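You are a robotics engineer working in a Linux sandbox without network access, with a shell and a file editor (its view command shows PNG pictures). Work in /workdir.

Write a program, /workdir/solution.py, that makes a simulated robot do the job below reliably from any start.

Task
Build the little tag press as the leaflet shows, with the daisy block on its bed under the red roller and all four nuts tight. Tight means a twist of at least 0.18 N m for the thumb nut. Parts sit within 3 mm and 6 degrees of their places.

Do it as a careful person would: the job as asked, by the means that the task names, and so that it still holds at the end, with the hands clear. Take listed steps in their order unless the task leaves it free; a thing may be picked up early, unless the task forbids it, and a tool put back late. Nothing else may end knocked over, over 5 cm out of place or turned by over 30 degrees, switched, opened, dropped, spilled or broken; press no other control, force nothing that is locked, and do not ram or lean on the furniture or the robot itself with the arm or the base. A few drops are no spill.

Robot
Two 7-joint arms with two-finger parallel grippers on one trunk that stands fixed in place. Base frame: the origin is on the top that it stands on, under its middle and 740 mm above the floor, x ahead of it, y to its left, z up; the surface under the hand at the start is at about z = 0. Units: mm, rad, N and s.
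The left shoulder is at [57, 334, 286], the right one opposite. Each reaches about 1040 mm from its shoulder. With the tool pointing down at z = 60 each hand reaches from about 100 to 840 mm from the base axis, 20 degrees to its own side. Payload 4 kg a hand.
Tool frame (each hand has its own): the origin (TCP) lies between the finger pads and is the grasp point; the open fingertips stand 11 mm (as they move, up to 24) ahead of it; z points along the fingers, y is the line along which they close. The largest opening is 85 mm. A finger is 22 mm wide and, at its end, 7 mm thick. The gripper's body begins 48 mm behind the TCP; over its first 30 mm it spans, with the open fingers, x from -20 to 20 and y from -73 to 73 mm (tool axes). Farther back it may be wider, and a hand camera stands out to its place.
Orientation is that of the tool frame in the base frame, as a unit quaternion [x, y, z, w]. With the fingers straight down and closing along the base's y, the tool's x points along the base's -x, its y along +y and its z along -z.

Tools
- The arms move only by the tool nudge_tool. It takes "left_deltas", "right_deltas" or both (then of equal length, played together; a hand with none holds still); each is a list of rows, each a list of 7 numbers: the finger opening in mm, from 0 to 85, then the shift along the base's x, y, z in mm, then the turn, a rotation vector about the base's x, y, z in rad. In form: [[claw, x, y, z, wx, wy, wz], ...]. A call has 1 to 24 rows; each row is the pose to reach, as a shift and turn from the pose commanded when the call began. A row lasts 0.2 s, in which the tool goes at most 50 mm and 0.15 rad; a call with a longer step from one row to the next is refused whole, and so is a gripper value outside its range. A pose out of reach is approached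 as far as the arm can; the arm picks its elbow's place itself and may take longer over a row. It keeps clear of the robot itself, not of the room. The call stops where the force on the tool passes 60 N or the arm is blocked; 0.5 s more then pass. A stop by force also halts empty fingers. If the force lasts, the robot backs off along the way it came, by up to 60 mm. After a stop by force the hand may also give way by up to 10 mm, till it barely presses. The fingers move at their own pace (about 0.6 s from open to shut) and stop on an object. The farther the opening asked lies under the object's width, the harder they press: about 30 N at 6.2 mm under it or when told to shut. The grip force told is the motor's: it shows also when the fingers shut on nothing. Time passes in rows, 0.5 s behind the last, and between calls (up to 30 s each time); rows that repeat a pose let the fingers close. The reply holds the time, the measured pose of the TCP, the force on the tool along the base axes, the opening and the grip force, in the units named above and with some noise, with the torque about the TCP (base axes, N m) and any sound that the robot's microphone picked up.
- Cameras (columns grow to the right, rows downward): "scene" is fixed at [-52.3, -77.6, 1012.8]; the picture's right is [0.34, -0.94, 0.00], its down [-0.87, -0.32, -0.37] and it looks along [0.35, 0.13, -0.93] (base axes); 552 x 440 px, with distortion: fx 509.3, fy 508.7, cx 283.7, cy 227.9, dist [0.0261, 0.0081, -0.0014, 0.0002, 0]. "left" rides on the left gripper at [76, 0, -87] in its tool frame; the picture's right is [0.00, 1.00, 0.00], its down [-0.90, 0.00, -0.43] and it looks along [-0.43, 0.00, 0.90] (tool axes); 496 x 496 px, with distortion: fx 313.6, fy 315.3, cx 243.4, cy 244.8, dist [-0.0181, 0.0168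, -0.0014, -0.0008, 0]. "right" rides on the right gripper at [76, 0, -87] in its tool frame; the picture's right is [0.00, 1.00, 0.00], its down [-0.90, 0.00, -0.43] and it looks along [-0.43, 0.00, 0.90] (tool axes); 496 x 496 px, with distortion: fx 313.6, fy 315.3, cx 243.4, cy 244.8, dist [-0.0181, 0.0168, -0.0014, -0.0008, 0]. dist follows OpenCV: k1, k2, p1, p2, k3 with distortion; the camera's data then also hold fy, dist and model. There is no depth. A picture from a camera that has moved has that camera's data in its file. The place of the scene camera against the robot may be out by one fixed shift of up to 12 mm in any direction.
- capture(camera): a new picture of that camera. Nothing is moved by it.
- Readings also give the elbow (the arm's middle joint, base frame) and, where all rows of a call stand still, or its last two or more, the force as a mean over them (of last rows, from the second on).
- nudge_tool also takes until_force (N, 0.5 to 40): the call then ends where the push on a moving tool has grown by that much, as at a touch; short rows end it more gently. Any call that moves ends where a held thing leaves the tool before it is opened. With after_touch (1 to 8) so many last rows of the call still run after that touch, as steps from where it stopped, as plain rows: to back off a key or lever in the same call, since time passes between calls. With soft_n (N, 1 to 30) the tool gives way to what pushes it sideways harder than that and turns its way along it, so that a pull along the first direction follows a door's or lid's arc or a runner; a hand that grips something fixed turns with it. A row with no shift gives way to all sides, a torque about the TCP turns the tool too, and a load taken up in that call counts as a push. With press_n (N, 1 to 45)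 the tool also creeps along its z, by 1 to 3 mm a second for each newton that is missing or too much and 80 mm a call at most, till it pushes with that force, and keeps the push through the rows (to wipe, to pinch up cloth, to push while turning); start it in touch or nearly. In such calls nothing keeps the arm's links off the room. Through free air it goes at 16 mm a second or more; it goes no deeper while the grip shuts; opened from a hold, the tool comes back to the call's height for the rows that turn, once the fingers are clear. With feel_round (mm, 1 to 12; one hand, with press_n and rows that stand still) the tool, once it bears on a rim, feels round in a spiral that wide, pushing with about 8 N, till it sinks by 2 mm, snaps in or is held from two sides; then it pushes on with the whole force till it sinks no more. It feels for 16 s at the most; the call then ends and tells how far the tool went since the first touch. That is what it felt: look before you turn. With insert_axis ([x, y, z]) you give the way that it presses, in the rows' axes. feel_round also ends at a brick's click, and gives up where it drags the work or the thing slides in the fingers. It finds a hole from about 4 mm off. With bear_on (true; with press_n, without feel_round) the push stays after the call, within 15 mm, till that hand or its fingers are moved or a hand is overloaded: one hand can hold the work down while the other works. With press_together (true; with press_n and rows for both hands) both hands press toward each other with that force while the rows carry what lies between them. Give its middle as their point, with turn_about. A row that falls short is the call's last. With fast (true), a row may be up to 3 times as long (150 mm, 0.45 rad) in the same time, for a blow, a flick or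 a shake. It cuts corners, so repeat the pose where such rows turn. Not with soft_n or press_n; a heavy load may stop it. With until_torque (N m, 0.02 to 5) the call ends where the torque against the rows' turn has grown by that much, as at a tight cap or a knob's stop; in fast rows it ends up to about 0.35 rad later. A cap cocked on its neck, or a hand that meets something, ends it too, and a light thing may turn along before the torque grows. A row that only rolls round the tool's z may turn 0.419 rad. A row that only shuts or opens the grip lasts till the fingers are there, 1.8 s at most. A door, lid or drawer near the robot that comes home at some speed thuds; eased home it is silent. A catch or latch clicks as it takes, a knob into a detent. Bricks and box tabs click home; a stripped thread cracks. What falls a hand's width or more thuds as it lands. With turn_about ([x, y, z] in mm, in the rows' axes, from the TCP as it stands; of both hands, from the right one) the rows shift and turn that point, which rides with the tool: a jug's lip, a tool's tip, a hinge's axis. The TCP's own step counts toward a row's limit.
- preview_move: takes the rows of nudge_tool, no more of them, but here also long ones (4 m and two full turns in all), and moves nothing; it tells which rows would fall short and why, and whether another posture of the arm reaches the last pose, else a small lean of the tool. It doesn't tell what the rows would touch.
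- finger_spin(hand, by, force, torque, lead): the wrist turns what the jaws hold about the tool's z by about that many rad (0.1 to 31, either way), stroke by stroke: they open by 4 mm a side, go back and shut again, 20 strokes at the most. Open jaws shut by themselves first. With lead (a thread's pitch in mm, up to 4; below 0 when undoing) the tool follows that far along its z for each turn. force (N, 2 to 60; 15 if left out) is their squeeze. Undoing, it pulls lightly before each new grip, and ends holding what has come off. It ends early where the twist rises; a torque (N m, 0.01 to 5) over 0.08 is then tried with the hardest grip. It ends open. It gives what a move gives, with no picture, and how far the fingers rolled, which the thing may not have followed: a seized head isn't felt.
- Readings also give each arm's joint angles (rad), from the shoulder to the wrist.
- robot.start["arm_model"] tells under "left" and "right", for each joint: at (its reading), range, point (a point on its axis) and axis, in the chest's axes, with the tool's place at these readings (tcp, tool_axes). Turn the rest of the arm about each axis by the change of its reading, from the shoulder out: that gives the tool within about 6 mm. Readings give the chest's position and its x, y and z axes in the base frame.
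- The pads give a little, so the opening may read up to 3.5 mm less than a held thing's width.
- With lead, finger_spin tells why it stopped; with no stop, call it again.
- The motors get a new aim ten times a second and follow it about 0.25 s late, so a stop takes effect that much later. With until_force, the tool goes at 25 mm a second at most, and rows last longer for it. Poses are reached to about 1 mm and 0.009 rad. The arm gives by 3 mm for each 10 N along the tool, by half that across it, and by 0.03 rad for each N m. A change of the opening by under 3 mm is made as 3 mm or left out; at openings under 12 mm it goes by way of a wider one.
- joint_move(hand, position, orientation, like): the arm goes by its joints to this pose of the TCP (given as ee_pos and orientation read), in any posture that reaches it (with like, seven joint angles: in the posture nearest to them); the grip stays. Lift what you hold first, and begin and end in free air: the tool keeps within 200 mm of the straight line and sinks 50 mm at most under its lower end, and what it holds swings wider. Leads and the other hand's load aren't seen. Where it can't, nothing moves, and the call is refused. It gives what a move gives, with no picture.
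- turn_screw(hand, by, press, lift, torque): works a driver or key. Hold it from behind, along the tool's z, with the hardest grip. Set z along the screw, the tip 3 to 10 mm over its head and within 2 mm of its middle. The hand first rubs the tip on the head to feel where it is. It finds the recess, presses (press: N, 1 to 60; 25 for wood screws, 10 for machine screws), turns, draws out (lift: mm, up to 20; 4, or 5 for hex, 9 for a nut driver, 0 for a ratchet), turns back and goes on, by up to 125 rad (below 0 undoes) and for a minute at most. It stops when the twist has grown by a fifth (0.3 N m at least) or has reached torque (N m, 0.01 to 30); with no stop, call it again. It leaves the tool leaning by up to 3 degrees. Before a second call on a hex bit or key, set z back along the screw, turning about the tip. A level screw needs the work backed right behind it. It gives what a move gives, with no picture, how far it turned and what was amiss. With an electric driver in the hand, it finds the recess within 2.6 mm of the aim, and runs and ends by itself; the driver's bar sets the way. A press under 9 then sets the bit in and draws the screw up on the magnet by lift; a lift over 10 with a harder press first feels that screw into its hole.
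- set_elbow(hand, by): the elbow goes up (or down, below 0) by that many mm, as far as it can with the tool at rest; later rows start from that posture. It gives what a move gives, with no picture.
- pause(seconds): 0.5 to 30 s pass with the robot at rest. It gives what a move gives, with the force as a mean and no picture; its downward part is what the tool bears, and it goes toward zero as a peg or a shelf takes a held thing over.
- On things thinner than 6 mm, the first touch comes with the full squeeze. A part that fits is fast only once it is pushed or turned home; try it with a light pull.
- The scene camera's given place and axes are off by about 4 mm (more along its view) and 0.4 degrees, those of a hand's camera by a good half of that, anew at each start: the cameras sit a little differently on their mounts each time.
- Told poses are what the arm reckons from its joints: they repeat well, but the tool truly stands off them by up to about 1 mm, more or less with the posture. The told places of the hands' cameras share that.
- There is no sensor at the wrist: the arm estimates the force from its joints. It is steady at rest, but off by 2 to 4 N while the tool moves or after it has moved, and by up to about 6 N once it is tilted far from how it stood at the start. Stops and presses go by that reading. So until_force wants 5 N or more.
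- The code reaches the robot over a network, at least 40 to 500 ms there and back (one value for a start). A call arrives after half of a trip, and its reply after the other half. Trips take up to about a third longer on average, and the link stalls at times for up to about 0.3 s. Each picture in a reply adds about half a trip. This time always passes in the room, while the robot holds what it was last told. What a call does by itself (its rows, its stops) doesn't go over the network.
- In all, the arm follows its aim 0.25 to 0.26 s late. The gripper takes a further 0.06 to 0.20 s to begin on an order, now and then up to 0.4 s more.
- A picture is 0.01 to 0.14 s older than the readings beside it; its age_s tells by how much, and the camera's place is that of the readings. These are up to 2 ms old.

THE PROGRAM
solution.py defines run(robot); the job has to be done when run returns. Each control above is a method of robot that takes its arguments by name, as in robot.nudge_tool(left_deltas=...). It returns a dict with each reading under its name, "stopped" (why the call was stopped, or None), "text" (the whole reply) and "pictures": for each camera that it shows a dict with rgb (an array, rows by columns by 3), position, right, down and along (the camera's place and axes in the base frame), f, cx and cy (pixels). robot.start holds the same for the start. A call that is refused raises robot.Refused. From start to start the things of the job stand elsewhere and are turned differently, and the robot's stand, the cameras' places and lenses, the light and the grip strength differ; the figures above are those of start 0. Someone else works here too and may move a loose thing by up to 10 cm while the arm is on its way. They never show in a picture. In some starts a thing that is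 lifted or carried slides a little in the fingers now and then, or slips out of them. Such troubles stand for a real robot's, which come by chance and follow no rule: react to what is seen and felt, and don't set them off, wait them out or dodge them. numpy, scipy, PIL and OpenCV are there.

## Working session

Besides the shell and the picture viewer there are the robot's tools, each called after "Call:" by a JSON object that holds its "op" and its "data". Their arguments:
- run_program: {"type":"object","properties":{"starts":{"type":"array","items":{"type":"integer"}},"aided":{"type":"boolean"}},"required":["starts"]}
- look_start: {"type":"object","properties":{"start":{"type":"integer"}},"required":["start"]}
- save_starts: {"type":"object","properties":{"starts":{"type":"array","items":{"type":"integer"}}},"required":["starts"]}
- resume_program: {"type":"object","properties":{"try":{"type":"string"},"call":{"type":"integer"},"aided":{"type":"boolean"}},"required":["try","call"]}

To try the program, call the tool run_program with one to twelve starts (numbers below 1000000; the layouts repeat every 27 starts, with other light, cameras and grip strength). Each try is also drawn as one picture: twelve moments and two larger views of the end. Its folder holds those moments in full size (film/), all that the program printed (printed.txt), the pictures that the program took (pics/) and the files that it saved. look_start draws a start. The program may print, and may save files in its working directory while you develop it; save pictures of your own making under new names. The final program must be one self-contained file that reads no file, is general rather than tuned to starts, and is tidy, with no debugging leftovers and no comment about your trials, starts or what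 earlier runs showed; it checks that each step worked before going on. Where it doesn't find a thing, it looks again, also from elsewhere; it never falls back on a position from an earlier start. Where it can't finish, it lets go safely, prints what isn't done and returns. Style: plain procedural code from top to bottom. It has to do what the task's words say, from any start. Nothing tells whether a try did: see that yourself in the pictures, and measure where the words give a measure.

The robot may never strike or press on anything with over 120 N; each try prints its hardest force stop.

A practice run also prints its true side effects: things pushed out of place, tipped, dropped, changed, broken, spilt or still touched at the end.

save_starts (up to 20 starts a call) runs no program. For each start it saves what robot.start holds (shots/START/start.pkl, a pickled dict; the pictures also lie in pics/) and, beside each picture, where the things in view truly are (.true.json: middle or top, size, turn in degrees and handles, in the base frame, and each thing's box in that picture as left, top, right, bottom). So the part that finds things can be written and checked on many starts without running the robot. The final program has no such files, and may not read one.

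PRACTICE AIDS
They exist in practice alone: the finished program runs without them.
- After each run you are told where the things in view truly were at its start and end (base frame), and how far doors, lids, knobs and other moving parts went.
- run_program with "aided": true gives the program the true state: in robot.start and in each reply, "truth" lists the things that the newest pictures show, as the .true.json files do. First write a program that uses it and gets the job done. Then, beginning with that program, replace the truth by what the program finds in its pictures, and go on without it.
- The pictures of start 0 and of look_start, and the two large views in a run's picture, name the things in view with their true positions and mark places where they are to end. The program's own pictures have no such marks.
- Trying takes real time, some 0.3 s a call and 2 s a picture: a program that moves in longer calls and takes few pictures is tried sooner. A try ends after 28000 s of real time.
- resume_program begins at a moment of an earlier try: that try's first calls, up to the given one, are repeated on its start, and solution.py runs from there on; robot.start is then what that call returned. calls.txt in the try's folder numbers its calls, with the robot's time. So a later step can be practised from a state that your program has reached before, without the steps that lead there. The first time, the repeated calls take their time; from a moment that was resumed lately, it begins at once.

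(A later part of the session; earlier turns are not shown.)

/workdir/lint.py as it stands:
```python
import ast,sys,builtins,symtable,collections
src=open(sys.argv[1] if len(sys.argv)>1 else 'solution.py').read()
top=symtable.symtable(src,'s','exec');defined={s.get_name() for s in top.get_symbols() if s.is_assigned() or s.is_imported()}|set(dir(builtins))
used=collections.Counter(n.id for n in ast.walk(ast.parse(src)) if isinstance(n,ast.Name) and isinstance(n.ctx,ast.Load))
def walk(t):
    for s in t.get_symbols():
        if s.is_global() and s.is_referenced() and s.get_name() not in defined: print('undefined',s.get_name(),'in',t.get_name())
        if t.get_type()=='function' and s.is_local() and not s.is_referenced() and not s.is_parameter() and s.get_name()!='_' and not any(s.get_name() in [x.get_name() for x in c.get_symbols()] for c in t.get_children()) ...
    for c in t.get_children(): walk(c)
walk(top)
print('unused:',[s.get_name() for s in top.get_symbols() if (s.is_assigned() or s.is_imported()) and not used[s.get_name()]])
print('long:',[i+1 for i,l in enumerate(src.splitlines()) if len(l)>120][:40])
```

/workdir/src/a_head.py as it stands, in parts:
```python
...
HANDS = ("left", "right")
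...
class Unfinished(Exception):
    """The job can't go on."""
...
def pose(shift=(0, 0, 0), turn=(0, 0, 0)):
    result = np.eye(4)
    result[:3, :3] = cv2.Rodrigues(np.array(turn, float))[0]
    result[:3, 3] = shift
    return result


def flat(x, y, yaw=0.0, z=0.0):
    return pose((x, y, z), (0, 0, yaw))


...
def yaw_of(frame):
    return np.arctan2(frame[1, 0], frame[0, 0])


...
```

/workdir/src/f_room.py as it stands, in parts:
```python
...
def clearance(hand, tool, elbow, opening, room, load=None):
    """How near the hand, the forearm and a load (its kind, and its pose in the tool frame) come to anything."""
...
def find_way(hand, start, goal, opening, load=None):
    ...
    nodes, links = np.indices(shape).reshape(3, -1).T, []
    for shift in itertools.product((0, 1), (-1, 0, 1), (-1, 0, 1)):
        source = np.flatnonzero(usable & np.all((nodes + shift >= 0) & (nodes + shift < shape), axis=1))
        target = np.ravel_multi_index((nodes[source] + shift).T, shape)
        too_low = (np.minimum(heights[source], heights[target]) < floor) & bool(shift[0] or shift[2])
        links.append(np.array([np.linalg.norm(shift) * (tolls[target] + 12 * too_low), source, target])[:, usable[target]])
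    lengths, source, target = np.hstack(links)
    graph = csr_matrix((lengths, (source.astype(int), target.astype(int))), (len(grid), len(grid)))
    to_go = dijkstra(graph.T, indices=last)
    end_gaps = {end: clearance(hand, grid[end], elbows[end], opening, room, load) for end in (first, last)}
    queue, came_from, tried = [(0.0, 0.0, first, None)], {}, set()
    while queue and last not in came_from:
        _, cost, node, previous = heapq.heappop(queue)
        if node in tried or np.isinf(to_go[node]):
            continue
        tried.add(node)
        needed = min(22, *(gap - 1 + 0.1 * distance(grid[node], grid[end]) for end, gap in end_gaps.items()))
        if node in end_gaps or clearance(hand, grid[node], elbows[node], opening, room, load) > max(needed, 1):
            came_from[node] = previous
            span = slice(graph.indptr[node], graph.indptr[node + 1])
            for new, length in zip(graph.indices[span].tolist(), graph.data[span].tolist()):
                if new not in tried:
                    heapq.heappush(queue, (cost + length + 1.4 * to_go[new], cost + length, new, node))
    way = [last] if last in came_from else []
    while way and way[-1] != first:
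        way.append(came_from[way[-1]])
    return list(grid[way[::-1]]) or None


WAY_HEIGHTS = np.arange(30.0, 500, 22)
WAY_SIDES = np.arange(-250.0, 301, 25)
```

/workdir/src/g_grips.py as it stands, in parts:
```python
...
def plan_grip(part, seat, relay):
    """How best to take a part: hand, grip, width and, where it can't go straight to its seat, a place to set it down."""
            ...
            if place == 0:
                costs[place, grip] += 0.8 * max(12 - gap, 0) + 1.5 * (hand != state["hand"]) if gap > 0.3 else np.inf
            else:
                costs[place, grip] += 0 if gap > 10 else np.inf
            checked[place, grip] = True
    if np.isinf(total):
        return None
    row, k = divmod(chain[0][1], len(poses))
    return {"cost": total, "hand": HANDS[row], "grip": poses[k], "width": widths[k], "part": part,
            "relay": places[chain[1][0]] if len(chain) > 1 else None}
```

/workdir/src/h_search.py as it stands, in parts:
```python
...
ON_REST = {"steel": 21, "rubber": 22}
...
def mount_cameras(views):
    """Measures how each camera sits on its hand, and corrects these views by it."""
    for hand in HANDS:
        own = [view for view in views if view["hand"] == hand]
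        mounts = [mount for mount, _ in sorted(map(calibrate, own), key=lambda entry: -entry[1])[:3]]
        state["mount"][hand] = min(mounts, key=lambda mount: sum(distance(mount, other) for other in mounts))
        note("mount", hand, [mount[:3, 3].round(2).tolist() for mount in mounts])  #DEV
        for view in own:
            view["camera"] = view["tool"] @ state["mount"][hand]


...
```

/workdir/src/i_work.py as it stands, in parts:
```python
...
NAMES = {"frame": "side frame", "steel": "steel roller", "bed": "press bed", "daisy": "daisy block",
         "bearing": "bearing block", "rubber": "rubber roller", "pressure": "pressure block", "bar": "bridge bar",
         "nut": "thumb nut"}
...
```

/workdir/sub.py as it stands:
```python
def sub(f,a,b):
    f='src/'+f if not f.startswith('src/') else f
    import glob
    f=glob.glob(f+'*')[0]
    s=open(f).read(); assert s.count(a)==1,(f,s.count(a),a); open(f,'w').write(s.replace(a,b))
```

```bash
cd /workdir && cat src/i_work.py src/z_dev.py build.py rv.py pl.py kl.py kit.py
```

```text
# ---------------------------------------------------------------- handling the parts

NAMES = {"frame": "side frame", "steel": "steel roller", "bed": "press bed", "daisy": "daisy block",
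         "bearing": "bearing block", "rubber": "rubber roller", "pressure": "pressure block", "bar": "bridge bar",
         "nut": "thumb nut"}

# How far above its seat a part is let go: the fingers on a pressure block meet the roller, a nut meets the thread.
LET_GO = {"pressure": 3.5, "nut": 5}
TIGHT = 0.2


def tool_for(place):
    """The tool pose that brings the load to this place."""
    return place @ inverse(state["load"][1])


def measure_load(view):
    """Measures how the load sits in the fingers. Tells whether it is seen there, about as it was gripped."""
    kind, in_hand = state["load"]
    tool, others = view["tool"], scenery()[:-1]

    def fitted(slide, spread):
        frame = tool @ slide @ in_hand
        motion, share, _ = fit(view, [(MODELS[kind], frame)], spread, tool, others)
        return share, inverse(tool) @ motion @ frame

    firm = fitted(pose(), (1.5, 0.5, 0.05, 0.01, 0.015, 0.02))
    slides = [pose()]
    if firm[0] < 0.7:
        slides = [pose((x, 0, z), (0, turn, 0)) for x in (0, -5, 5) for z in (0, 5, 11, 18) for turn in (0, -0.15, 0.15)]
    loose = max((fitted(slide, (3, 0.5, 3, 0.01, 0.1, 0.02)) for slide in slides), key=lambda entry: entry[0])
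    slid = loose[1] @ inverse(firm[1])
    changed = distance(slid, pose()) > 2.2 or np.linalg.norm(turn_between(pose(), slid)) > 0.04
    share, in_hand = loose if changed and loose[0] > firm[0] + 0.06 else firm
    note("load", kind, vec(firm[1] @ inverse(state["load"][1])), firm[0], vec(slid), loose[0], "SLID" * (in_hand is loose[1]))  #DEV
    keep("load", view, [(kind, tool @ in_hand)])  #DEV
    if share < 0.3:
        return False
    state["load"] = kind, in_hand
    slid = in_hand @ state["grip"]
    return distance(slid, pose()) < 7 and np.linalg.norm(turn_between(pose(), slid)) < 0.15


def take(plan):
    """Grips a part as planned and lifts it. Tells whether it is in the fingers."""
    part, hand, grip, width = plan["part"], plan["hand"], plan["grip"], plan["width"]
    planned = part["pose"] @ grip
    state["claw"][hand] = open_width(width)
    if not travel(hand, backed_off(planned)):
        part["failed"].append((hand, planned))
        return False
    if not confirm(look(hand), part):
        hunt(part, part["pose"][:3, 3])
        return False
    goal = part["pose"] @ grip
    if distance(goal, planned) > 6 or np.linalg.norm(turn_between(planned, goal)) > 0.15:
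        return False
    move(hand, [backed_off(goal, 45), goal], step=5, until_force=10)
    off = inverse(tool_pose(hand)) @ goal
    note("at grip", vec(off), np.array(reading(hand, "ft_force")))  #DEV
    if distance(off, pose()) > 3 or not -4 < set_claw(hand, 0) - width < 3:
        note("bad grip", reading(hand, "opening"))  #DEV
        part["failed"].append((hand, goal))
        set_claw(hand, open_width(width))
        move(hand, [backed_off(tool_pose(hand))], step=15)
        return False
    note("gripped", reading(hand, "opening"), reading(hand, "gripper_force"))  #DEV
    state["load"] = part["kind"], pose(off[:3, 3] * (1, 0, 1), turn_between(pose(), off) * Y) @ inverse(grip)
    state["grip"], part["origin"], part["pose"] = grip, part["pose"], None
    move(hand, [raised(goal, 30)], step=10)
    return True


def let_go(hand):
    """Opens a little, draws back and opens wider."""
    width = reading(hand, "opening") if state["load"] else reading(hand, "opening") - 8
    state["load"] = None
    set_claw(hand, width + 8)
    move(hand, [backed_off(tool_pose(hand), 18)], step=8)
    state["claw"][hand] = open_width(width)
    move(hand, [backed_off(tool_pose(hand), BACK_OFF - 18)], step=25)


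def set_down(hand, part, place):
    """Stands the load on the table. Tells whether it is there."""
    if not travel(hand, raised(tool_for(place), 20)):
        return False
    measure_load(look(hand))
    short = max(0, 0.5 - lowest(tool_for(place), round(reading(hand, "opening"))))
    goal = raised(tool_for(place), short)
    if move(hand, [raised(goal, 6)], step=5, until_force=10):
        move(hand, [raised(goal, -1)], step=1.5, until_force=6)
    note("set down", vec(inverse(place) @ load_pose()))  #DEV
    if tool_pose(hand)[2, 3] - goal[2, 3] > 6:
        move(hand, [raised(goal, 40)], step=15)
        return False
    let_go(hand)
    part["pose"] = place
    return True


def put_away(hand, part):
    """Frees the hand of its load: back where it came from or on another bare place, whichever is nearer."""
    room, width, here = obstacles(hand, known_things()), round(reading(hand, "opening")), tool_pose(hand)
    places = [part["origin"], *relay_places(part, load_pose())]
    tools = np.array([tool_for(place) for place in places])
    costs = strain(hand, tools, backed_off(tools), raised(tools, 40)) + 10 * (1 + tools[:, 2, 2])
    costs += [distance(here, tool) / 30 + 2 * np.linalg.norm(turn_between(here, tool)) for tool in tools]
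    costs += np.maximum(0, -lowest(tools, width))
    clear = (k for k in np.argsort(costs) if np.isfinite(costs[k]) and grip_gap(hand, tools[k], width, room) > 0.5)
    if not any(set_down(hand, part, places[k]) for k in itertools.islice(clear, 4)):
        raise Unfinished(f"a {NAMES[part['kind']]} can't be set down")


def hover(hand, seat, height):
    """Holds the load that high over its seat and measures both. Tells whether all is as it should be."""
    move(hand, [raised(tool_for(state["press"] @ seat), height)], step=5, until_force=14)
    view = look(hand)
    shown = measure_load(view) and measure_press(view)
    note("hover", vec(inverse(state["press"] @ seat) @ load_pose()))  #DEV
    return shown


def insert(hand, kind, seat):
    """Lowers the load into its seat. Tells whether it got all the way down."""
    entry, stop = ENTRY[kind] - seat[2, 3], LET_GO.get(kind, 0)
    stages = [(entry + 3, 3, 10), (max(entry - 8, stop + 2), 2, 7)] + [(stop + 8, 5, 10)] * int(entry > stop + 17)
    stages.append((stop if kind == "pressure" else stop - 3, 1.5, 6))
    for aside in (0, 0, 1.2, -1.2):
        if not (hover(hand, seat, entry + 16) and hover(hand, seat, entry + 9)):
            break
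        goal = tool_for(state["press"] @ seat) @ pose((aside, 0, 0))
        all(move(hand, [raised(goal, height)], step=step, until_force=force) for height, step, force in stages)
        height = load_pose()[2, 3] - seat[2, 3]
        note("down", vec(inverse(state["press"] @ seat) @ load_pose()), np.array(reading(hand, "ft_force")))  #DEV
        if height < stop + 2.5:
            return True
        move(hand, [raised(tool_pose(hand), entry + 16 - height)], step=8)
    move(hand, [raised(tool_pose(hand), max(0, 163 - load_pose()[2, 3]))], step=10)
    return False


def twist_of_nut(hand):
    """Grips the nut hard and turns it on. Returns the twist that it then holds against the wrist."""
    opening = state["claw"][hand]
    set_claw(hand, 0)
    command("nudge_tool", **{hand + "_deltas": [[0, 0, 0, 0, 0, 0, -0.04 * k] for k in range(1, 7)]})
    note("turned", np.array(reading(hand, "torque")), extras(state["reply"]))  #DEV
    held = np.mean([command("pause", seconds=0.5)[hand + "_torque"][2] for _ in range(2)])
    set_claw(hand, opening)
    free = np.mean([command("pause", seconds=0.5)[hand + "_torque"][2] for _ in range(2)])
    note("twist", held, free)  #DEV
    return held - free


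def screw_down(hand, seat):
    """Lets go of the nut on its stud, and spins it down till it is tight. Tells whether it is."""
    state["load"], rolled = None, 0
    set_claw(hand, 34)
    here = tool_pose(hand)
    move(hand, [pointing_down(*(state["press"] @ seat)[:2, 3], here[2, 3], yaw_of(here) + PI)], step=1)
    for _ in range(6):
        reply = command("finger_spin", hand=hand, by=31, force=15, torque=0.23, lead=1.0)
        rolled += reply.get("fingers rolled", 0)
        note("spin", extras(reply), vec(inverse(state["press"] @ seat) @ tool_pose(hand)))  #DEV
        if (reply["stopped"] or rolled > 42) and twist_of_nut(hand) > TIGHT:
            return True
        if rolled > 42: return False  #DEV
    return False


def in_seat(view, part, seat):
    """How far a part stands above its seat, or None where the picture doesn't show it there."""
    kind, place = part["kind"], state["press"] @ seat
    tries = []
    for height in (0, 4, 8):
        spread = (0.6, 0.6, 2, 0.02, 0.02, 1e-4 if kind == "nut" else 0.02)
        motion, share, count = fit(view, [(MODELS[kind], raised(place, height))], spread, place, scenery(part))
        tries.append((share * min(1, count / 25), motion @ raised(place, height)))
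    share, frame = max(tries, key=lambda entry: entry[0])
    note("in seat", kind, vec(inverse(place) @ frame), share)  #DEV
    keep("seat", view, [(kind, frame)])  #DEV
    return frame[2, 3] - place[2, 3] if share > 0.4 else None


def bring(hand, kind, seat):
    """Carries the load to a place high over its seat. Returns the seat, turned as suits the arm, or None."""
    for _ in range(3):
        choices = seat_choices(hand, kind, seat, state["load"][1])
        if not choices:
            return None
        seat = choices[0][1]
        if not travel(hand, raised(tool_for(state["press"] @ seat), 163 - seat[2, 3])):
            return None
        view, expected = look(hand), state["press"]
        if not measure_load(view):
            return None
        if not measure_press(view):
            find_press()
        elif distance(expected, state["press"]) < 8:
            return seat
    return None


def build_in(hand, part, seat):
    """Leaves the load in its seat. Tells whether it is there."""
    kind = part["kind"]
    seat = bring(hand, kind, seat)
    if seat is None or not insert(hand, kind, seat):
        return False
    if kind == "nut":
        part["tight"] = screw_down(hand, seat)
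    let_go(hand)
    part["seat"] = seat
    move(hand, [raised(tool_pose(hand), max(0, 205 - tool_pose(hand)[2, 3]))])
    view = look(hand)
    measure_press(view)
    in_seat(view, part, seat)
    return True


def choose(kind, seat):
    """The easiest plan to bring one of the loose parts of this kind nearer to its seat."""
    loose = [part for part in state["parts"] if part["kind"] == kind and part["seat"] is None]
    if all(part["pose"] is None for part in loose):
        hunt(loose[0], None)
    plans = []
    for relay in (False, True):
        if min((plan["cost"] for plan in plans), default=np.inf) > RELAY_COST:
            plans += [plan for part in loose if part["pose"] is not None and (plan := plan_grip(part, seat, relay))]
    if not plans:
        raise Unfinished(f"no hand can take a {NAMES[kind]}")
    return min(plans, key=lambda plan: plan["cost"])


def install(kind, seat):
    """Puts one part of this kind into this seat."""
    for _ in range(14):
        plan = choose(kind, seat)
        part, hand = plan["part"], plan["hand"]
        note("== plan", kind, hand, plan["cost"], vec(part["pose"]), vec(plan["grip"]), plan["relay"] is not None and vec(plan["relay"]))  #DEV
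        try:
            if take(plan) and measure_load(look(hand)):
                if plan["relay"] is not None:
                    set_down(hand, part, plan["relay"])
                elif build_in(hand, part, seat):
                    return
            if state["load"]:
                note("put away")  #DEV
                put_away(hand, part)
        except Slipped:
            near, state["load"] = load_pose()[:3, 3], None
            note("SLIPPED", near, extras(state["reply"]))  #DEV
            set_claw(hand, open_width(plan["width"]))
            move(hand, [backed_off(tool_pose(hand), 50)], step=15)
            hunt(part, near)
    raise Unfinished(f"a {NAMES[kind]} won't go into its place")


def run(robot):
    state.update(robot=robot, start=robot.start, reply=robot.start, hand="left", load=None, parts=[], fixed=[],
                 claw={hand: 85.0 for hand in HANDS}, mount={hand: MOUNT for hand in HANDS})
    try:
        if not resumed():  #DEV
            first_look()
        for kind, seats in STEPS:
            for seat in seats:
                if checkpoint(kind, seat): continue  #DEV
                install(kind, seat)
        print("The press is built.")
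    except Unfinished as reason:
        print("Not done:", reason)
    travel(state["hand"], parked(state["hand"]))


import pickle, time, traceback, base64, zlib
LOG = open('log.txt', 'w')
DEV = {'calls': 0, 'truth': [], 'views': open('views.pkl', 'wb'), 'n': 0}
KIND = {'tag press base': 'base', 'side frame': 'frame', 'bearing block': 'bearing', 'pressure block': 'pressure', 'bridge bar': 'bar', 'steel roller': 'steel', 'rubber roller': 'rubber', 'press bed': 'bed', 'daisy relief block': 'daisy', 'thumb nut': 'nut'}
np.set_printoptions(suppress=True, linewidth=200)
def note(*a): print(f"{DEV['calls']:4d} {state['reply']['t']:6.0f}", *[np.round(x, 2) if isinstance(x, (float, np.floating, np.ndarray)) else x for x in a], file=LOG, flush=True)
def vec(m): return np.r_[m[:3, 3], np.degrees(Rotation.from_matrix(m[:3, :3]).as_rotvec())]
def extras(r): return {k: (v[:75] if isinstance(v, str) and k == 'stopped' else v) for k, v in r.items() if not k.startswith(('left_', 'right_', 'chest', 'truth', 'text', 'pictures')) and k != 't' and 'allow a turn' not in k}
def keep(tag, view, things):
    pickle.dump(dict(tag=tag, call=view.get('call'), things=things, press=state.get('press'), load=state['load'], parts=[dict(p) for p in state['parts']]), DEV['views']); DEV['views'].flush()
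_command, _look, _run = command, look, run
def command(name, **a):
    DEV['calls'] += 1
    try: r = _command(name, **a)
    except state['robot'].Refused as e: note('REFUSED', name, str(e)[:200]); raise
    if 'truth' in r and name == 'capture':
        for t in r['truth']:
            k = KIND.get(t['name'], t['name'])
            key = (k, tuple(t['centre']), t.get('yaw'))
            held = state['load'] and state['load'][0] == k and np.linalg.norm(np.subtract(t['centre'], load_pose()[:3, 3])) < 90
            if not held and not any(o[0] == k and np.abs(np.subtract(o[1], key[1])).max() < 1.5 for o in DEV['truth']):
                DEV['truth'].append(key); note('   TRUTH', *key, t.get('size'))
    if r.get('heard'): note('   SOUND', r['heard'])
    return r
def look(hand):
    v = _look(hand); v['call'] = DEV['calls']
    pickle.dump(dict(tag='view', call=v['call'], view={k: x for k, x in v.items() if k not in ('image', 'rgb', 'blockers')}), DEV['views']); DEV['views'].flush()
    return v
def pack():
    s = {k: v for k, v in state.items() if k not in ('robot', 'reply', 'fixed', 'start', 'bare', 'fence')}
    s['start'] = {k: state['start'][k] for k in ('arm_model', 'chest position')}
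    s['fixed'] = [([k for k in MODELS if MODELS[k] is m][0], f) for m, f in state['fixed']]
    s['bare'] = np.uint8(np.minimum(state['bare'], 250)); s['fence'] = np.int16(state['fence'])
    return zlib.compress(pickle.dumps((s, DEV['calls'], DEV['n'])))
def resumed():
    if not RESUME: return False
    s, DEV['calls'], DEV['skip'] = pickle.loads(zlib.decompress(base64.b64decode(RESUME)))
    s['fixed'] = [(MODELS[k], f) for k, f in s['fixed']]; s['bare'] = np.float32(s['bare'])
    state.update(s); command('pause', seconds=0.5)
    return True
def checkpoint(kind, seat):
    DEV['n'] += 1
    if DEV['n'] < DEV.get('skip', 0) or DEV['n'] > LAST: return True
    note('######## step', DEV['n'], kind, 'cpu', round(time.process_time()))
    open(f"state{DEV['n']}_{DEV['calls']}.bin", 'wb').write(pack())
    return False
def run(robot):
    try: _run(robot)
    except Exception: note(traceback.format_exc()); print(traceback.format_exc()[-400:])
    note('end')
"""python build.py final | dev [last=N] [resume=path]"""
import sys,glob,base64,re
opt=dict(a.split('=') for a in sys.argv[2:])
text=''.join(open(f).read() for f in sorted(glob.glob('src/[a-y]_*.py')))
if sys.argv[1]=='final':
    text=text.replace('''        if not resumed():  #DEV\n            first_look()''','''        first_look()''')
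    text=''.join(l for l in text.splitlines(True) if '#DEV' not in l)
else:
    text+=open('src/z_dev.py').read()+f"LAST={opt.get('last',99)}\nRESUME={base64.b64encode(open(opt['resume'],'rb').read()) if 'resume' in opt else None}\n"+opt.get('extra','')
compile(text,'solution.py','exec')
open(opt.get('out','solution.py'),'w').write(text.rstrip()+'\n')
print(len(text.splitlines()),'lines')
"""review a run offline"""
import pickle,sys,glob,json,numpy as np,cv2
exec(''.join(open(f).read() for f in sorted(glob.glob('src/[a-y]_*.py'))))
np.set_printoptions(suppress=True,linewidth=200)
def note(*a): print(*[np.round(x,2) if isinstance(x,(float,np.floating,np.ndarray)) else x for x in a])
def vec(m): return np.r_[m[:3,3],np.degrees(Rotation.from_matrix(m[:3,:3]).as_rotvec())]
def keep(*a): pass
def records(run):
    out=[]
    with open(f'runs/{run}/views.pkl','rb') as f:
        while True:
            try: out.append(pickle.load(f))
            except EOFError: return out
def get_views(run,mount=None):
    V={}
    for r in records(run):
        if r['tag']=='view': V[r['call']]=r['view']
    mounts={v['hand']:inverse(v['tool'])@v['camera'] for v in V.values()}
    files=sorted((f for f in glob.glob(f'runs/{run}/pics/*.png') if not f.split('/')[-1].startswith('000_')),key=lambda f:int(f.split('/')[-1].split('_')[0]))
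    files=[f for f in files if 'scene' not in f][-len(V):]
    for (c,v),file in zip(V.items(),files):
        if np.allclose(inverse(v['tool'])@v['camera'],MOUNT): v['camera']=v['tool']@mounts[v['hand']]
        v['file']=file;v['call']=c
    return V
def wake(v):
    if 'rgb' not in v:
        v['rgb']=cv2.imread(v['file'])[:,:,::-1].copy();v['image']=cv2.GaussianBlur(v['rgb'].astype(np.float32),(0,0),0.7)
        v['blockers']=[(finger_solids(v['opening']),v['tool'])]
    return v
def restore(run,call=None,step=None):
    import zlib
    fs=sorted(glob.glob(f'runs/{run}/state*.bin'),key=lambda f:int(f.split('_')[-1][:-4]))
    f=[f for f in fs if (int(f.split('_')[-1][:-4])<=call if step is None else f'state{step}_' in f)][-1]
    s,_,_=pickle.loads(zlib.decompress(open(f,'rb').read()))
    s['fixed']=[(MODELS[k],f) for k,f in s['fixed']];s['bare']=np.float32(s['bare']);state.update(s);state['reply']={}
    if call:
        R=[r for r in records(run) if r['tag']!='view' and r['call']<=call]
        if R: state.update(press=R[-1]['press'],parts=R[-1]['parts'],load=R[-1]['load'])
def fake_pose(h,tool,opening=85):
    j,e,r=postures(h,tool)
    state['reply'].update({h+'_ee_pos':tool[:3,3].tolist(),h+'_orientation':Rotation.from_matrix(tool[:3,:3]).as_quat().tolist(),h+'_elbow':e[0],h+'_joint angles':j[0],h+'_opening':opening})
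def overlay(v,things,centre=None,half=248,size=496,gamma=0.8,label=''):
    wake(v);th=[(MODELS[k] if isinstance(k,str) else k,p) for k,p in things]
    u=np.array([248,248.]) if centre is None else project(v,np.array(centre,float))
    s=size/(2*half);M=np.array([[s,0,size/2-s*u[0]],[0,s,size/2-s*u[1]]])
    im=cv2.warpAffine(v['rgb'][:,:,::-1],M,(size,size),flags=cv2.INTER_CUBIC)
    im=(255*(im/255.)**gamma).astype(np.uint8)
    for i,(sh,p) in enumerate(th):
        e=visible_edges(v,sh,p,th[:i]+th[i+1:])
        if not len(e): continue
        px=project(v,edge_points(e,p,v['camera'][:3,3])[0])@M[:,:2].T+M[:,2]
        for q in px: cv2.circle(im,(int(q[0]*8),int(q[1]*8)),7,[(0,255,0),(255,255,0),(0,255,255)][i%3],-1,cv2.LINE_AA,3)
    cv2.putText(im,label or str(v.get('call')),(4,16),0,0.55,(0,0,255),2)
    return im
def sheet(ims,n,name='/tmp/s.png'):
    while len(ims)%n: ims=ims+[ims[0]*0]
    cv2.imwrite(name,np.vstack([np.hstack(ims[i:i+n]) for i in range(0,len(ims),n)]))
if __name__=='__main__':
    run=sys.argv[1];V=get_views(run);R=records(run);ims=[]
    for c in sys.argv[2:]:
        z=c.endswith('z');c=int(c.rstrip('z'));th=[t for r in R if r['tag']!='view' and r['call']==c for t in r['things']]
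        cen=apply(th[0][1],MODELS[th[0][0]]['middle']) if z else None
        ims.append(overlay(V[c],th,cen,110 if z else 248))
    sheet(ims,min(3,len(ims)))
from kl import *
import time
def setup(i):
    load_kit(i)
    for h in HANDS: fake_pose(h,parked(h))
def go(h,goal,opening,load=None):
    t0=time.time();s=tool_pose(h);w=find_way(h,s,goal,opening,load);fake_pose(h,goal)
    if w is None: pickle.dump((h,s,goal,opening,load,[dict(p) for p in state['parts']]),open(f'/tmp/noway{CUR}.pkl','wb'))
    return ('NOWAY' if w is None else f'{len(w)}:{max(p[2,3] for p in w):.0f}')+(f'[{time.time()-t0:.0f}s]' if time.time()-t0>2.5 else '')
def simulate(verbose=True):
    rel=[]
    for kind,seats in STEPS:
        for seat in seats:
            for attempt in range(5):
                t0=time.time()
                try: pl=choose(kind,seat)
                except Unfinished:
                    loose=[p for p in state['parts'] if p['kind']==kind and p['seat'] is None]
                    pickle.dump([dict(p) for p in state['parts']],open(f'/tmp/noplan{CUR}.pkl','wb'))
                    print('  ',kind,'NO PLAN',[p['pose'][:2,3].round() for p in loose]);loose[0]['seat']=seat;break
                h=pl['hand'];part=pl['part'];t1=time.time()-t0;kind_=part['kind']
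                s=''
                if h!=state['hand']: s+='park '+go(state['hand'],parked(state['hand']),85);state['hand']=h
                T=part['pose']@pl['grip'];w=pl['width'];load=(kind_,inverse(pl['grip']))
                gap=grip_gap(h,T,w,obstacles(h,known_things(part)))
                s+=' to '+go(h,backed_off(T),open_width(w));fake_pose(h,raised(T,30));P=part['pose'];part['pose']=None
                if pl['relay'] is None:
                    c,S=seat_choices(h,kind,seat,load[1])[0];G=raised(state['press']@S@pl['grip'],163-seat[2,3])
                    s+=' carry '+go(h,G,w,load);part['seat']=S;fake_pose(h,raised(G,max(0,205-G[2,3])))
                else:
                    G=pl['relay']@pl['grip'];s+=' relay '+go(h,raised(G,20),w,load)+str(pl['relay'][:2,3].round());part['pose']=pl['relay'];fake_pose(h,backed_off(G));rel.append(kind_[:3]+f"{np.degrees(np.arccos(-T[2,2])):.0f}")
                if verbose or 'NOWAY' in s or '[' in s.split('relay')[0] or gap<2 or t1>20:
                    print('  ',kind_,h[0],P[:2,3].round(),f"cost {pl['cost']:.1f} tilt {np.degrees(np.arccos(-T[2,2])):.0f} gap {gap:.1f} room {postures(h,T)[2][0]:.2f} {t1:.0f}s",s,flush=True)
                if part['seat'] is not None: break
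    print('   relays',*rel)
if __name__=='__main__':
    for CUR in map(int,sys.argv[2:]):
        print(CUR);setup(CUR);simulate(sys.argv[1]=='v')
from rv import *
import ds
def load_kit(i):
    s=pickle.load(open(f'v/kit{i}.pkl','rb'));s['fixed']=[(MODELS[k],f) for k,f in s['fixed']];state.clear();state.update(s);state['reply']={}
def kit_views(i):
    d=ds.load(i)
    V=[{**hand_view(v['pic'],v['reply'][v['hand']+'_ee_pos'],v['reply'][v['hand']+'_opening'],state['mount'][v['hand']]),'hand':v['hand']} for v in d['views']]
    T=[(ds.KIND[t['name']],flat(*t['centre'][:2],np.radians(t['yaw']+90*(ds.KIND[t['name']] in ON_REST)),t['centre'][2]*(ds.KIND[t['name']] in ON_REST))) for t in d['all'] if t['name'] in ds.KIND]
    return V,T
"""runs the survey vision on the saved survey pictures -> v/kit{i}.pkl"""
from rv import *
import ds,time
def note(*a):
    if a[0]=='found': out.append(a)
import rv;rv.note=note
for i in (list(map(int,sys.argv[1:])) or ds.starts()):
    d=ds.load(i);out=[];t0=time.time()
    state.clear();state.update(start=d['start'],hand='left',load=None,parts=[],fixed=[],claw={h:85. for h in HANDS},mount={h:MOUNT for h in HANDS})
    V=[{**hand_view(v['pic'],v['reply'][v['hand']+'_ee_pos'],v['reply'][v['hand']+'_opening'],MOUNT),'hand':v['hand']} for v in d['views']]
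    mount_cameras(V);find_kit(V)
    T=[(ds.KIND[t['name']],np.array(t['centre'])) for t in d['all'] if t['name'] in ds.KIND]
    err=[(p['kind'],round(min(np.linalg.norm(c[:2]-p['pose'][:2,3]) for k,c in T if k==p['kind'])) if p['pose'] is not None else 999) for p in state['parts']]
    print(i,' '.join(f"{a[1][:3]} {a[2][KIT[a[1]]-1][0]:.2f}/{a[2][KIT[a[1]]][0] if len(a[2])>KIT[a[1]] else 0:.2f}" for a in out),[e for e in err if e[1]>3],len(state['fence']),round(time.time()-t0),flush=True)
    s=dict(state);s['fixed']=[([k for k in MODELS if MODELS[k] is m][0],f) for m,f in s['fixed']];s['start']={k:s['start'][k] for k in('arm_model','chest position')}
    pickle.dump(s,open(f'v/kit{i}.pkl','wb'))
```

```bash
cd /workdir && export OMP_NUM_THREADS=1 OPENBLAS_NUM_THREADS=1 && cat sub.py && python - <<'EOF'
from sub import sub
old=open('src/f_room.py').read()
a=old.index("    to_go = dijkstra(graph.T, indices=last)")
b=old.index("WAY_HEIGHTS = np.arange")
new='''    to_go = dijkstra(graph.T, indices=last)
    gap_at = functools.cache(lambda node: clearance(hand, grid[node], elbows[node], opening, room, load))
    for margin in (22, 10, 3):
        needed = np.min([gap_at(end) - 1 + margin / 220 * np.linalg.norm(grid[:, :3, 3] - grid[end, :3, 3], axis=1)
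                         for end in (first, last)], axis=0).clip(0, margin)
        nodes = cheapest_nodes(graph, to_go, first, last, lambda node: gap_at(node) > needed[node])
        if nodes:
            return list(grid[nodes])
    return None


def cheapest_nodes(graph, to_go, first, last, is_clear):
    """An A* search that tests a node for room only when it comes to it."""
    queue, came_from, tried = [(0.0, 0.0, first, None)], {}, set()
    while queue and last not in came_from:
        _, cost, node, previous = heapq.heappop(queue)
        if node in tried or np.isinf(to_go[node]):
            continue
        tried.add(node)
        if node in (first, last) or is_clear(node):
            came_from[node] = previous
            span = slice(graph.indptr[node], graph.indptr[node + 1])
            for new, length in zip(graph.indices[span].tolist(), graph.data[span].tolist()):
                if new not in tried:
                    heapq.heappush(queue, (cost + length + 1.4 * to_go[new], cost + length, new, node))
    nodes = [last] if last in came_from else []
    while nodes and nodes[-1] != first:
        nodes.append(came_from[nodes[-1]])
    return nodes[::-1]


'''
open('src/f_room.py','w').write(old[:a]+new+old[b:])
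sub('g_','''    for hand in HANDS:
        costs += np.clip(np.abs(np.linalg.norm(spots''','''    costs += 4 * np.maximum(230 - spots[:, 0], 0)
    for hand in HANDS:
        costs += np.clip(np.abs(np.linalg.norm(spots''')
EOF
(timeout 550 python pl.py q 3 6 12 > /tmp/pa.txt 2>&1 &  timeout 550 python pl.py q 24 25 1 21 > /tmp/pb.txt 2>&1; wait); cat /tmp/pa.txt /tmp/pb.txt
```

```text
def sub(f,a,b):
    f='src/'+f if not f.startswith('src/') else f
    import glob
    f=glob.glob(f+'*')[0]
    s=open(f).read(); assert s.count(a)==1,(f,s.count(a),a); open(f,'w').write(s.replace(a,b))
3
   rubber l [247. 399.] cost 46.2 tilt 35 gap 1.4 room 0.31 2s  to 21:222 relay 17:96[530. 340.]
   relays fra10 dai20 rub35 bar10 nut20
6
   relays fra0 bed35 bea0 pre0 bar0
12
   relays bed20 bar20 bar10 nut20 nut10
24
   relays bar10 nut20
25
   frame l [ 97. -29.] cost 42.9 tilt 0 gap 17.6 room 0.51 4s park 23:430 to 39:430 relay NOWAY[110. -80.]
   relays fra0 bar20 nut10
1
   rubber NO PLAN [array([910., 300.])]
   relays fra55 ste45 bed35 nut0 nut0
21
   bar r [ 643. -192.] cost 10.3 tilt 0 gap 1.6 room 1.08 0s park 53:430 to 33:430 carry 19:189
   bar NO PLAN [array([ 158., -257.])]
   relays fra0 dai10 bea10
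```

```bash
cd /workdir && export OMP_NUM_THREADS=1 OPENBLAS_NUM_THREADS=1 && python - <<'EOF'
from sub import sub
sub('g_','''    costs += 4 * np.maximum(230 - spots[:, 0], 0)
''','''    room[spots[:, 0] < 180] = 0
''')
sub('i_','''    if not plans:
        raise Unfinished(f"no hand can take a {NAMES[kind]}")
''','''    if not plans and kind in ON_REST:
        lying = loose[0]["pose"]
        for roll in (0.26, -0.26, 0.44, -0.44):
            loose[0]["pose"] = flat(*lying[:2, 3], yaw_of(lying), lying[2, 3]) @ pose(turn=roll * X)
            plans += [plan] if (plan := plan_grip(loose[0], seat, True)) else []
    if not plans:
        raise Unfinished(f"no hand can take a {NAMES[kind]}")
''')
sub('g_','''"width": widths[k], "part": part,''','''"width": widths[k], "part": part, "from": places[0],''')
sub('i_','''    planned = part["pose"] @ grip
''','''    part["pose"] = plan["from"]
    planned = part["pose"] @ grip
''')
s=open('pl.py').read().replace("h=pl['hand'];part=pl['part'];","h=pl['hand'];part=pl['part'];part['pose']=pl['from'];")
open('pl.py','w').write(s)
EOF
(timeout 550 python pl.py q 25 22 > /tmp/pa.txt 2>&1 &  timeout 550 python pl.py v 1 > /tmp/pb.txt 2>&1; wait); cat /tmp/pa.txt /tmp/pb.txt
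```

```text
25
   relays fra0 bar20 nut10
22
   rubber l [857. 361.] cost 48.7 tilt 45 gap 0.4 room 0.33 2s  to 18:222 relay 17:74[650. 560.]
   relays ste20 bed10 dai0 rub45 nut0 nut0
1
   frame l [701. 420.] cost 0.1 tilt 0 gap 30.0 room 0.70 1s  to 27:430 carry 18:253
   frame l [103. 476.] cost 44.0 tilt 55 gap 30.0 room 0.33 3s  to 29:253 relay 37:140[650. 580.]
   frame l [650. 580.] cost 0.0 tilt 0 gap 30.0 room 0.77 0s  to 17:162 carry 17:253
   steel l [850. 268.] cost 49.9 tilt 45 gap 3.2 room 0.28 2s  to 24:253 relay 13:96[710. 380.]
   steel l [710. 380.] cost 0.0 tilt 0 gap 30.0 room 0.73 0s  to 13:101 carry 13:184
   bed l [117. 204.] cost 59.0 tilt 35 gap 18.6 room 0.13 2s  to 22:205 relay 44:162[550. 560.]
   bed l [550. 560.] cost 0.0 tilt 0 gap 30.0 room 1.04 0s  to 12:100 carry 16:206
   daisy l [239. 139.] cost 7.8 tilt 0 gap 30.0 room 0.07 0s  to 18:205 carry 20:206
   bearing l [453. 171.] cost 0.0 tilt 0 gap 13.1 room 0.61 0s  to 14:205 carry 9:228
   bearing l [369. 171.] cost 0.5 tilt 0 gap 25.4 room 0.36 0s  to 9:222 carry 14:228
   rubber l [910. 300.] cost 56.2 tilt 32 gap 0.5 room 0.48 10s  to 17:222 relay 14:96[710. 380.]
   rubber l [710. 380.] cost 0.0 tilt 0 gap 30.0 room 0.73 0s  to 7:104 carry 13:184
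   pressure l [480. 455.] cost 0.0 tilt 0 gap 16.7 room 0.65 0s  to 9:205 carry 14:206
   pressure l [661. 266.] cost 1.5 tilt 0 gap 10.2 room 1.05 0s  to 9:205 carry 11:206
   bar l [607. 458.] cost 0.0 tilt 0 gap 30.0 room 1.12 0s  to 9:205 carry 13:189
   bar l [342. 316.] cost 5.8 tilt 0 gap 23.0 room 0.14 0s  to 10:205 carry 10:206
   nut l [362. 423.] cost 2.4 tilt 0 gap 30.0 room 0.24 2s  to 11:205 carry 11:206
   nut l [319. 198.] cost 4.9 tilt 0 gap 28.8 room 0.17 1s  to 15:206 carry 11:191
   nut r [270. 261.] cost 26.7 tilt 0 gap 30.0 room 0.99 11s park 22:430 to 59:430 relay 12:74[430. 180.]
   nut l [430. 180.] cost 1.7 tilt 0 gap 12.9 room 0.52 1s park 53:430 to 25:430 carry 10:206
   nut r [22. 99.] cost 26.7 tilt 0 gap 12.3 room 0.62 4s park 25:430 to 48:430 relay 24:74[430. 180.]
   nut l [430. 180.] cost 1.7 tilt 0 gap 12.9 room 0.52 0s park 53:430 to 25:430 carry 15:191
   relays fra55 ste45 bed35 rub32 nut0 nut0
```

```bash
cd /workdir && python build.py dev && python lint.py | grep -v "unused" | head -30
```

```text
1703 lines
long: [558, 709, 714, 745, 820, 866, 882, 895, 959, 1106, 1113, 1280, 1338, 1400, 1405, 1617, 1655, 1657, 1659, 1661, 1671, 1678]
```

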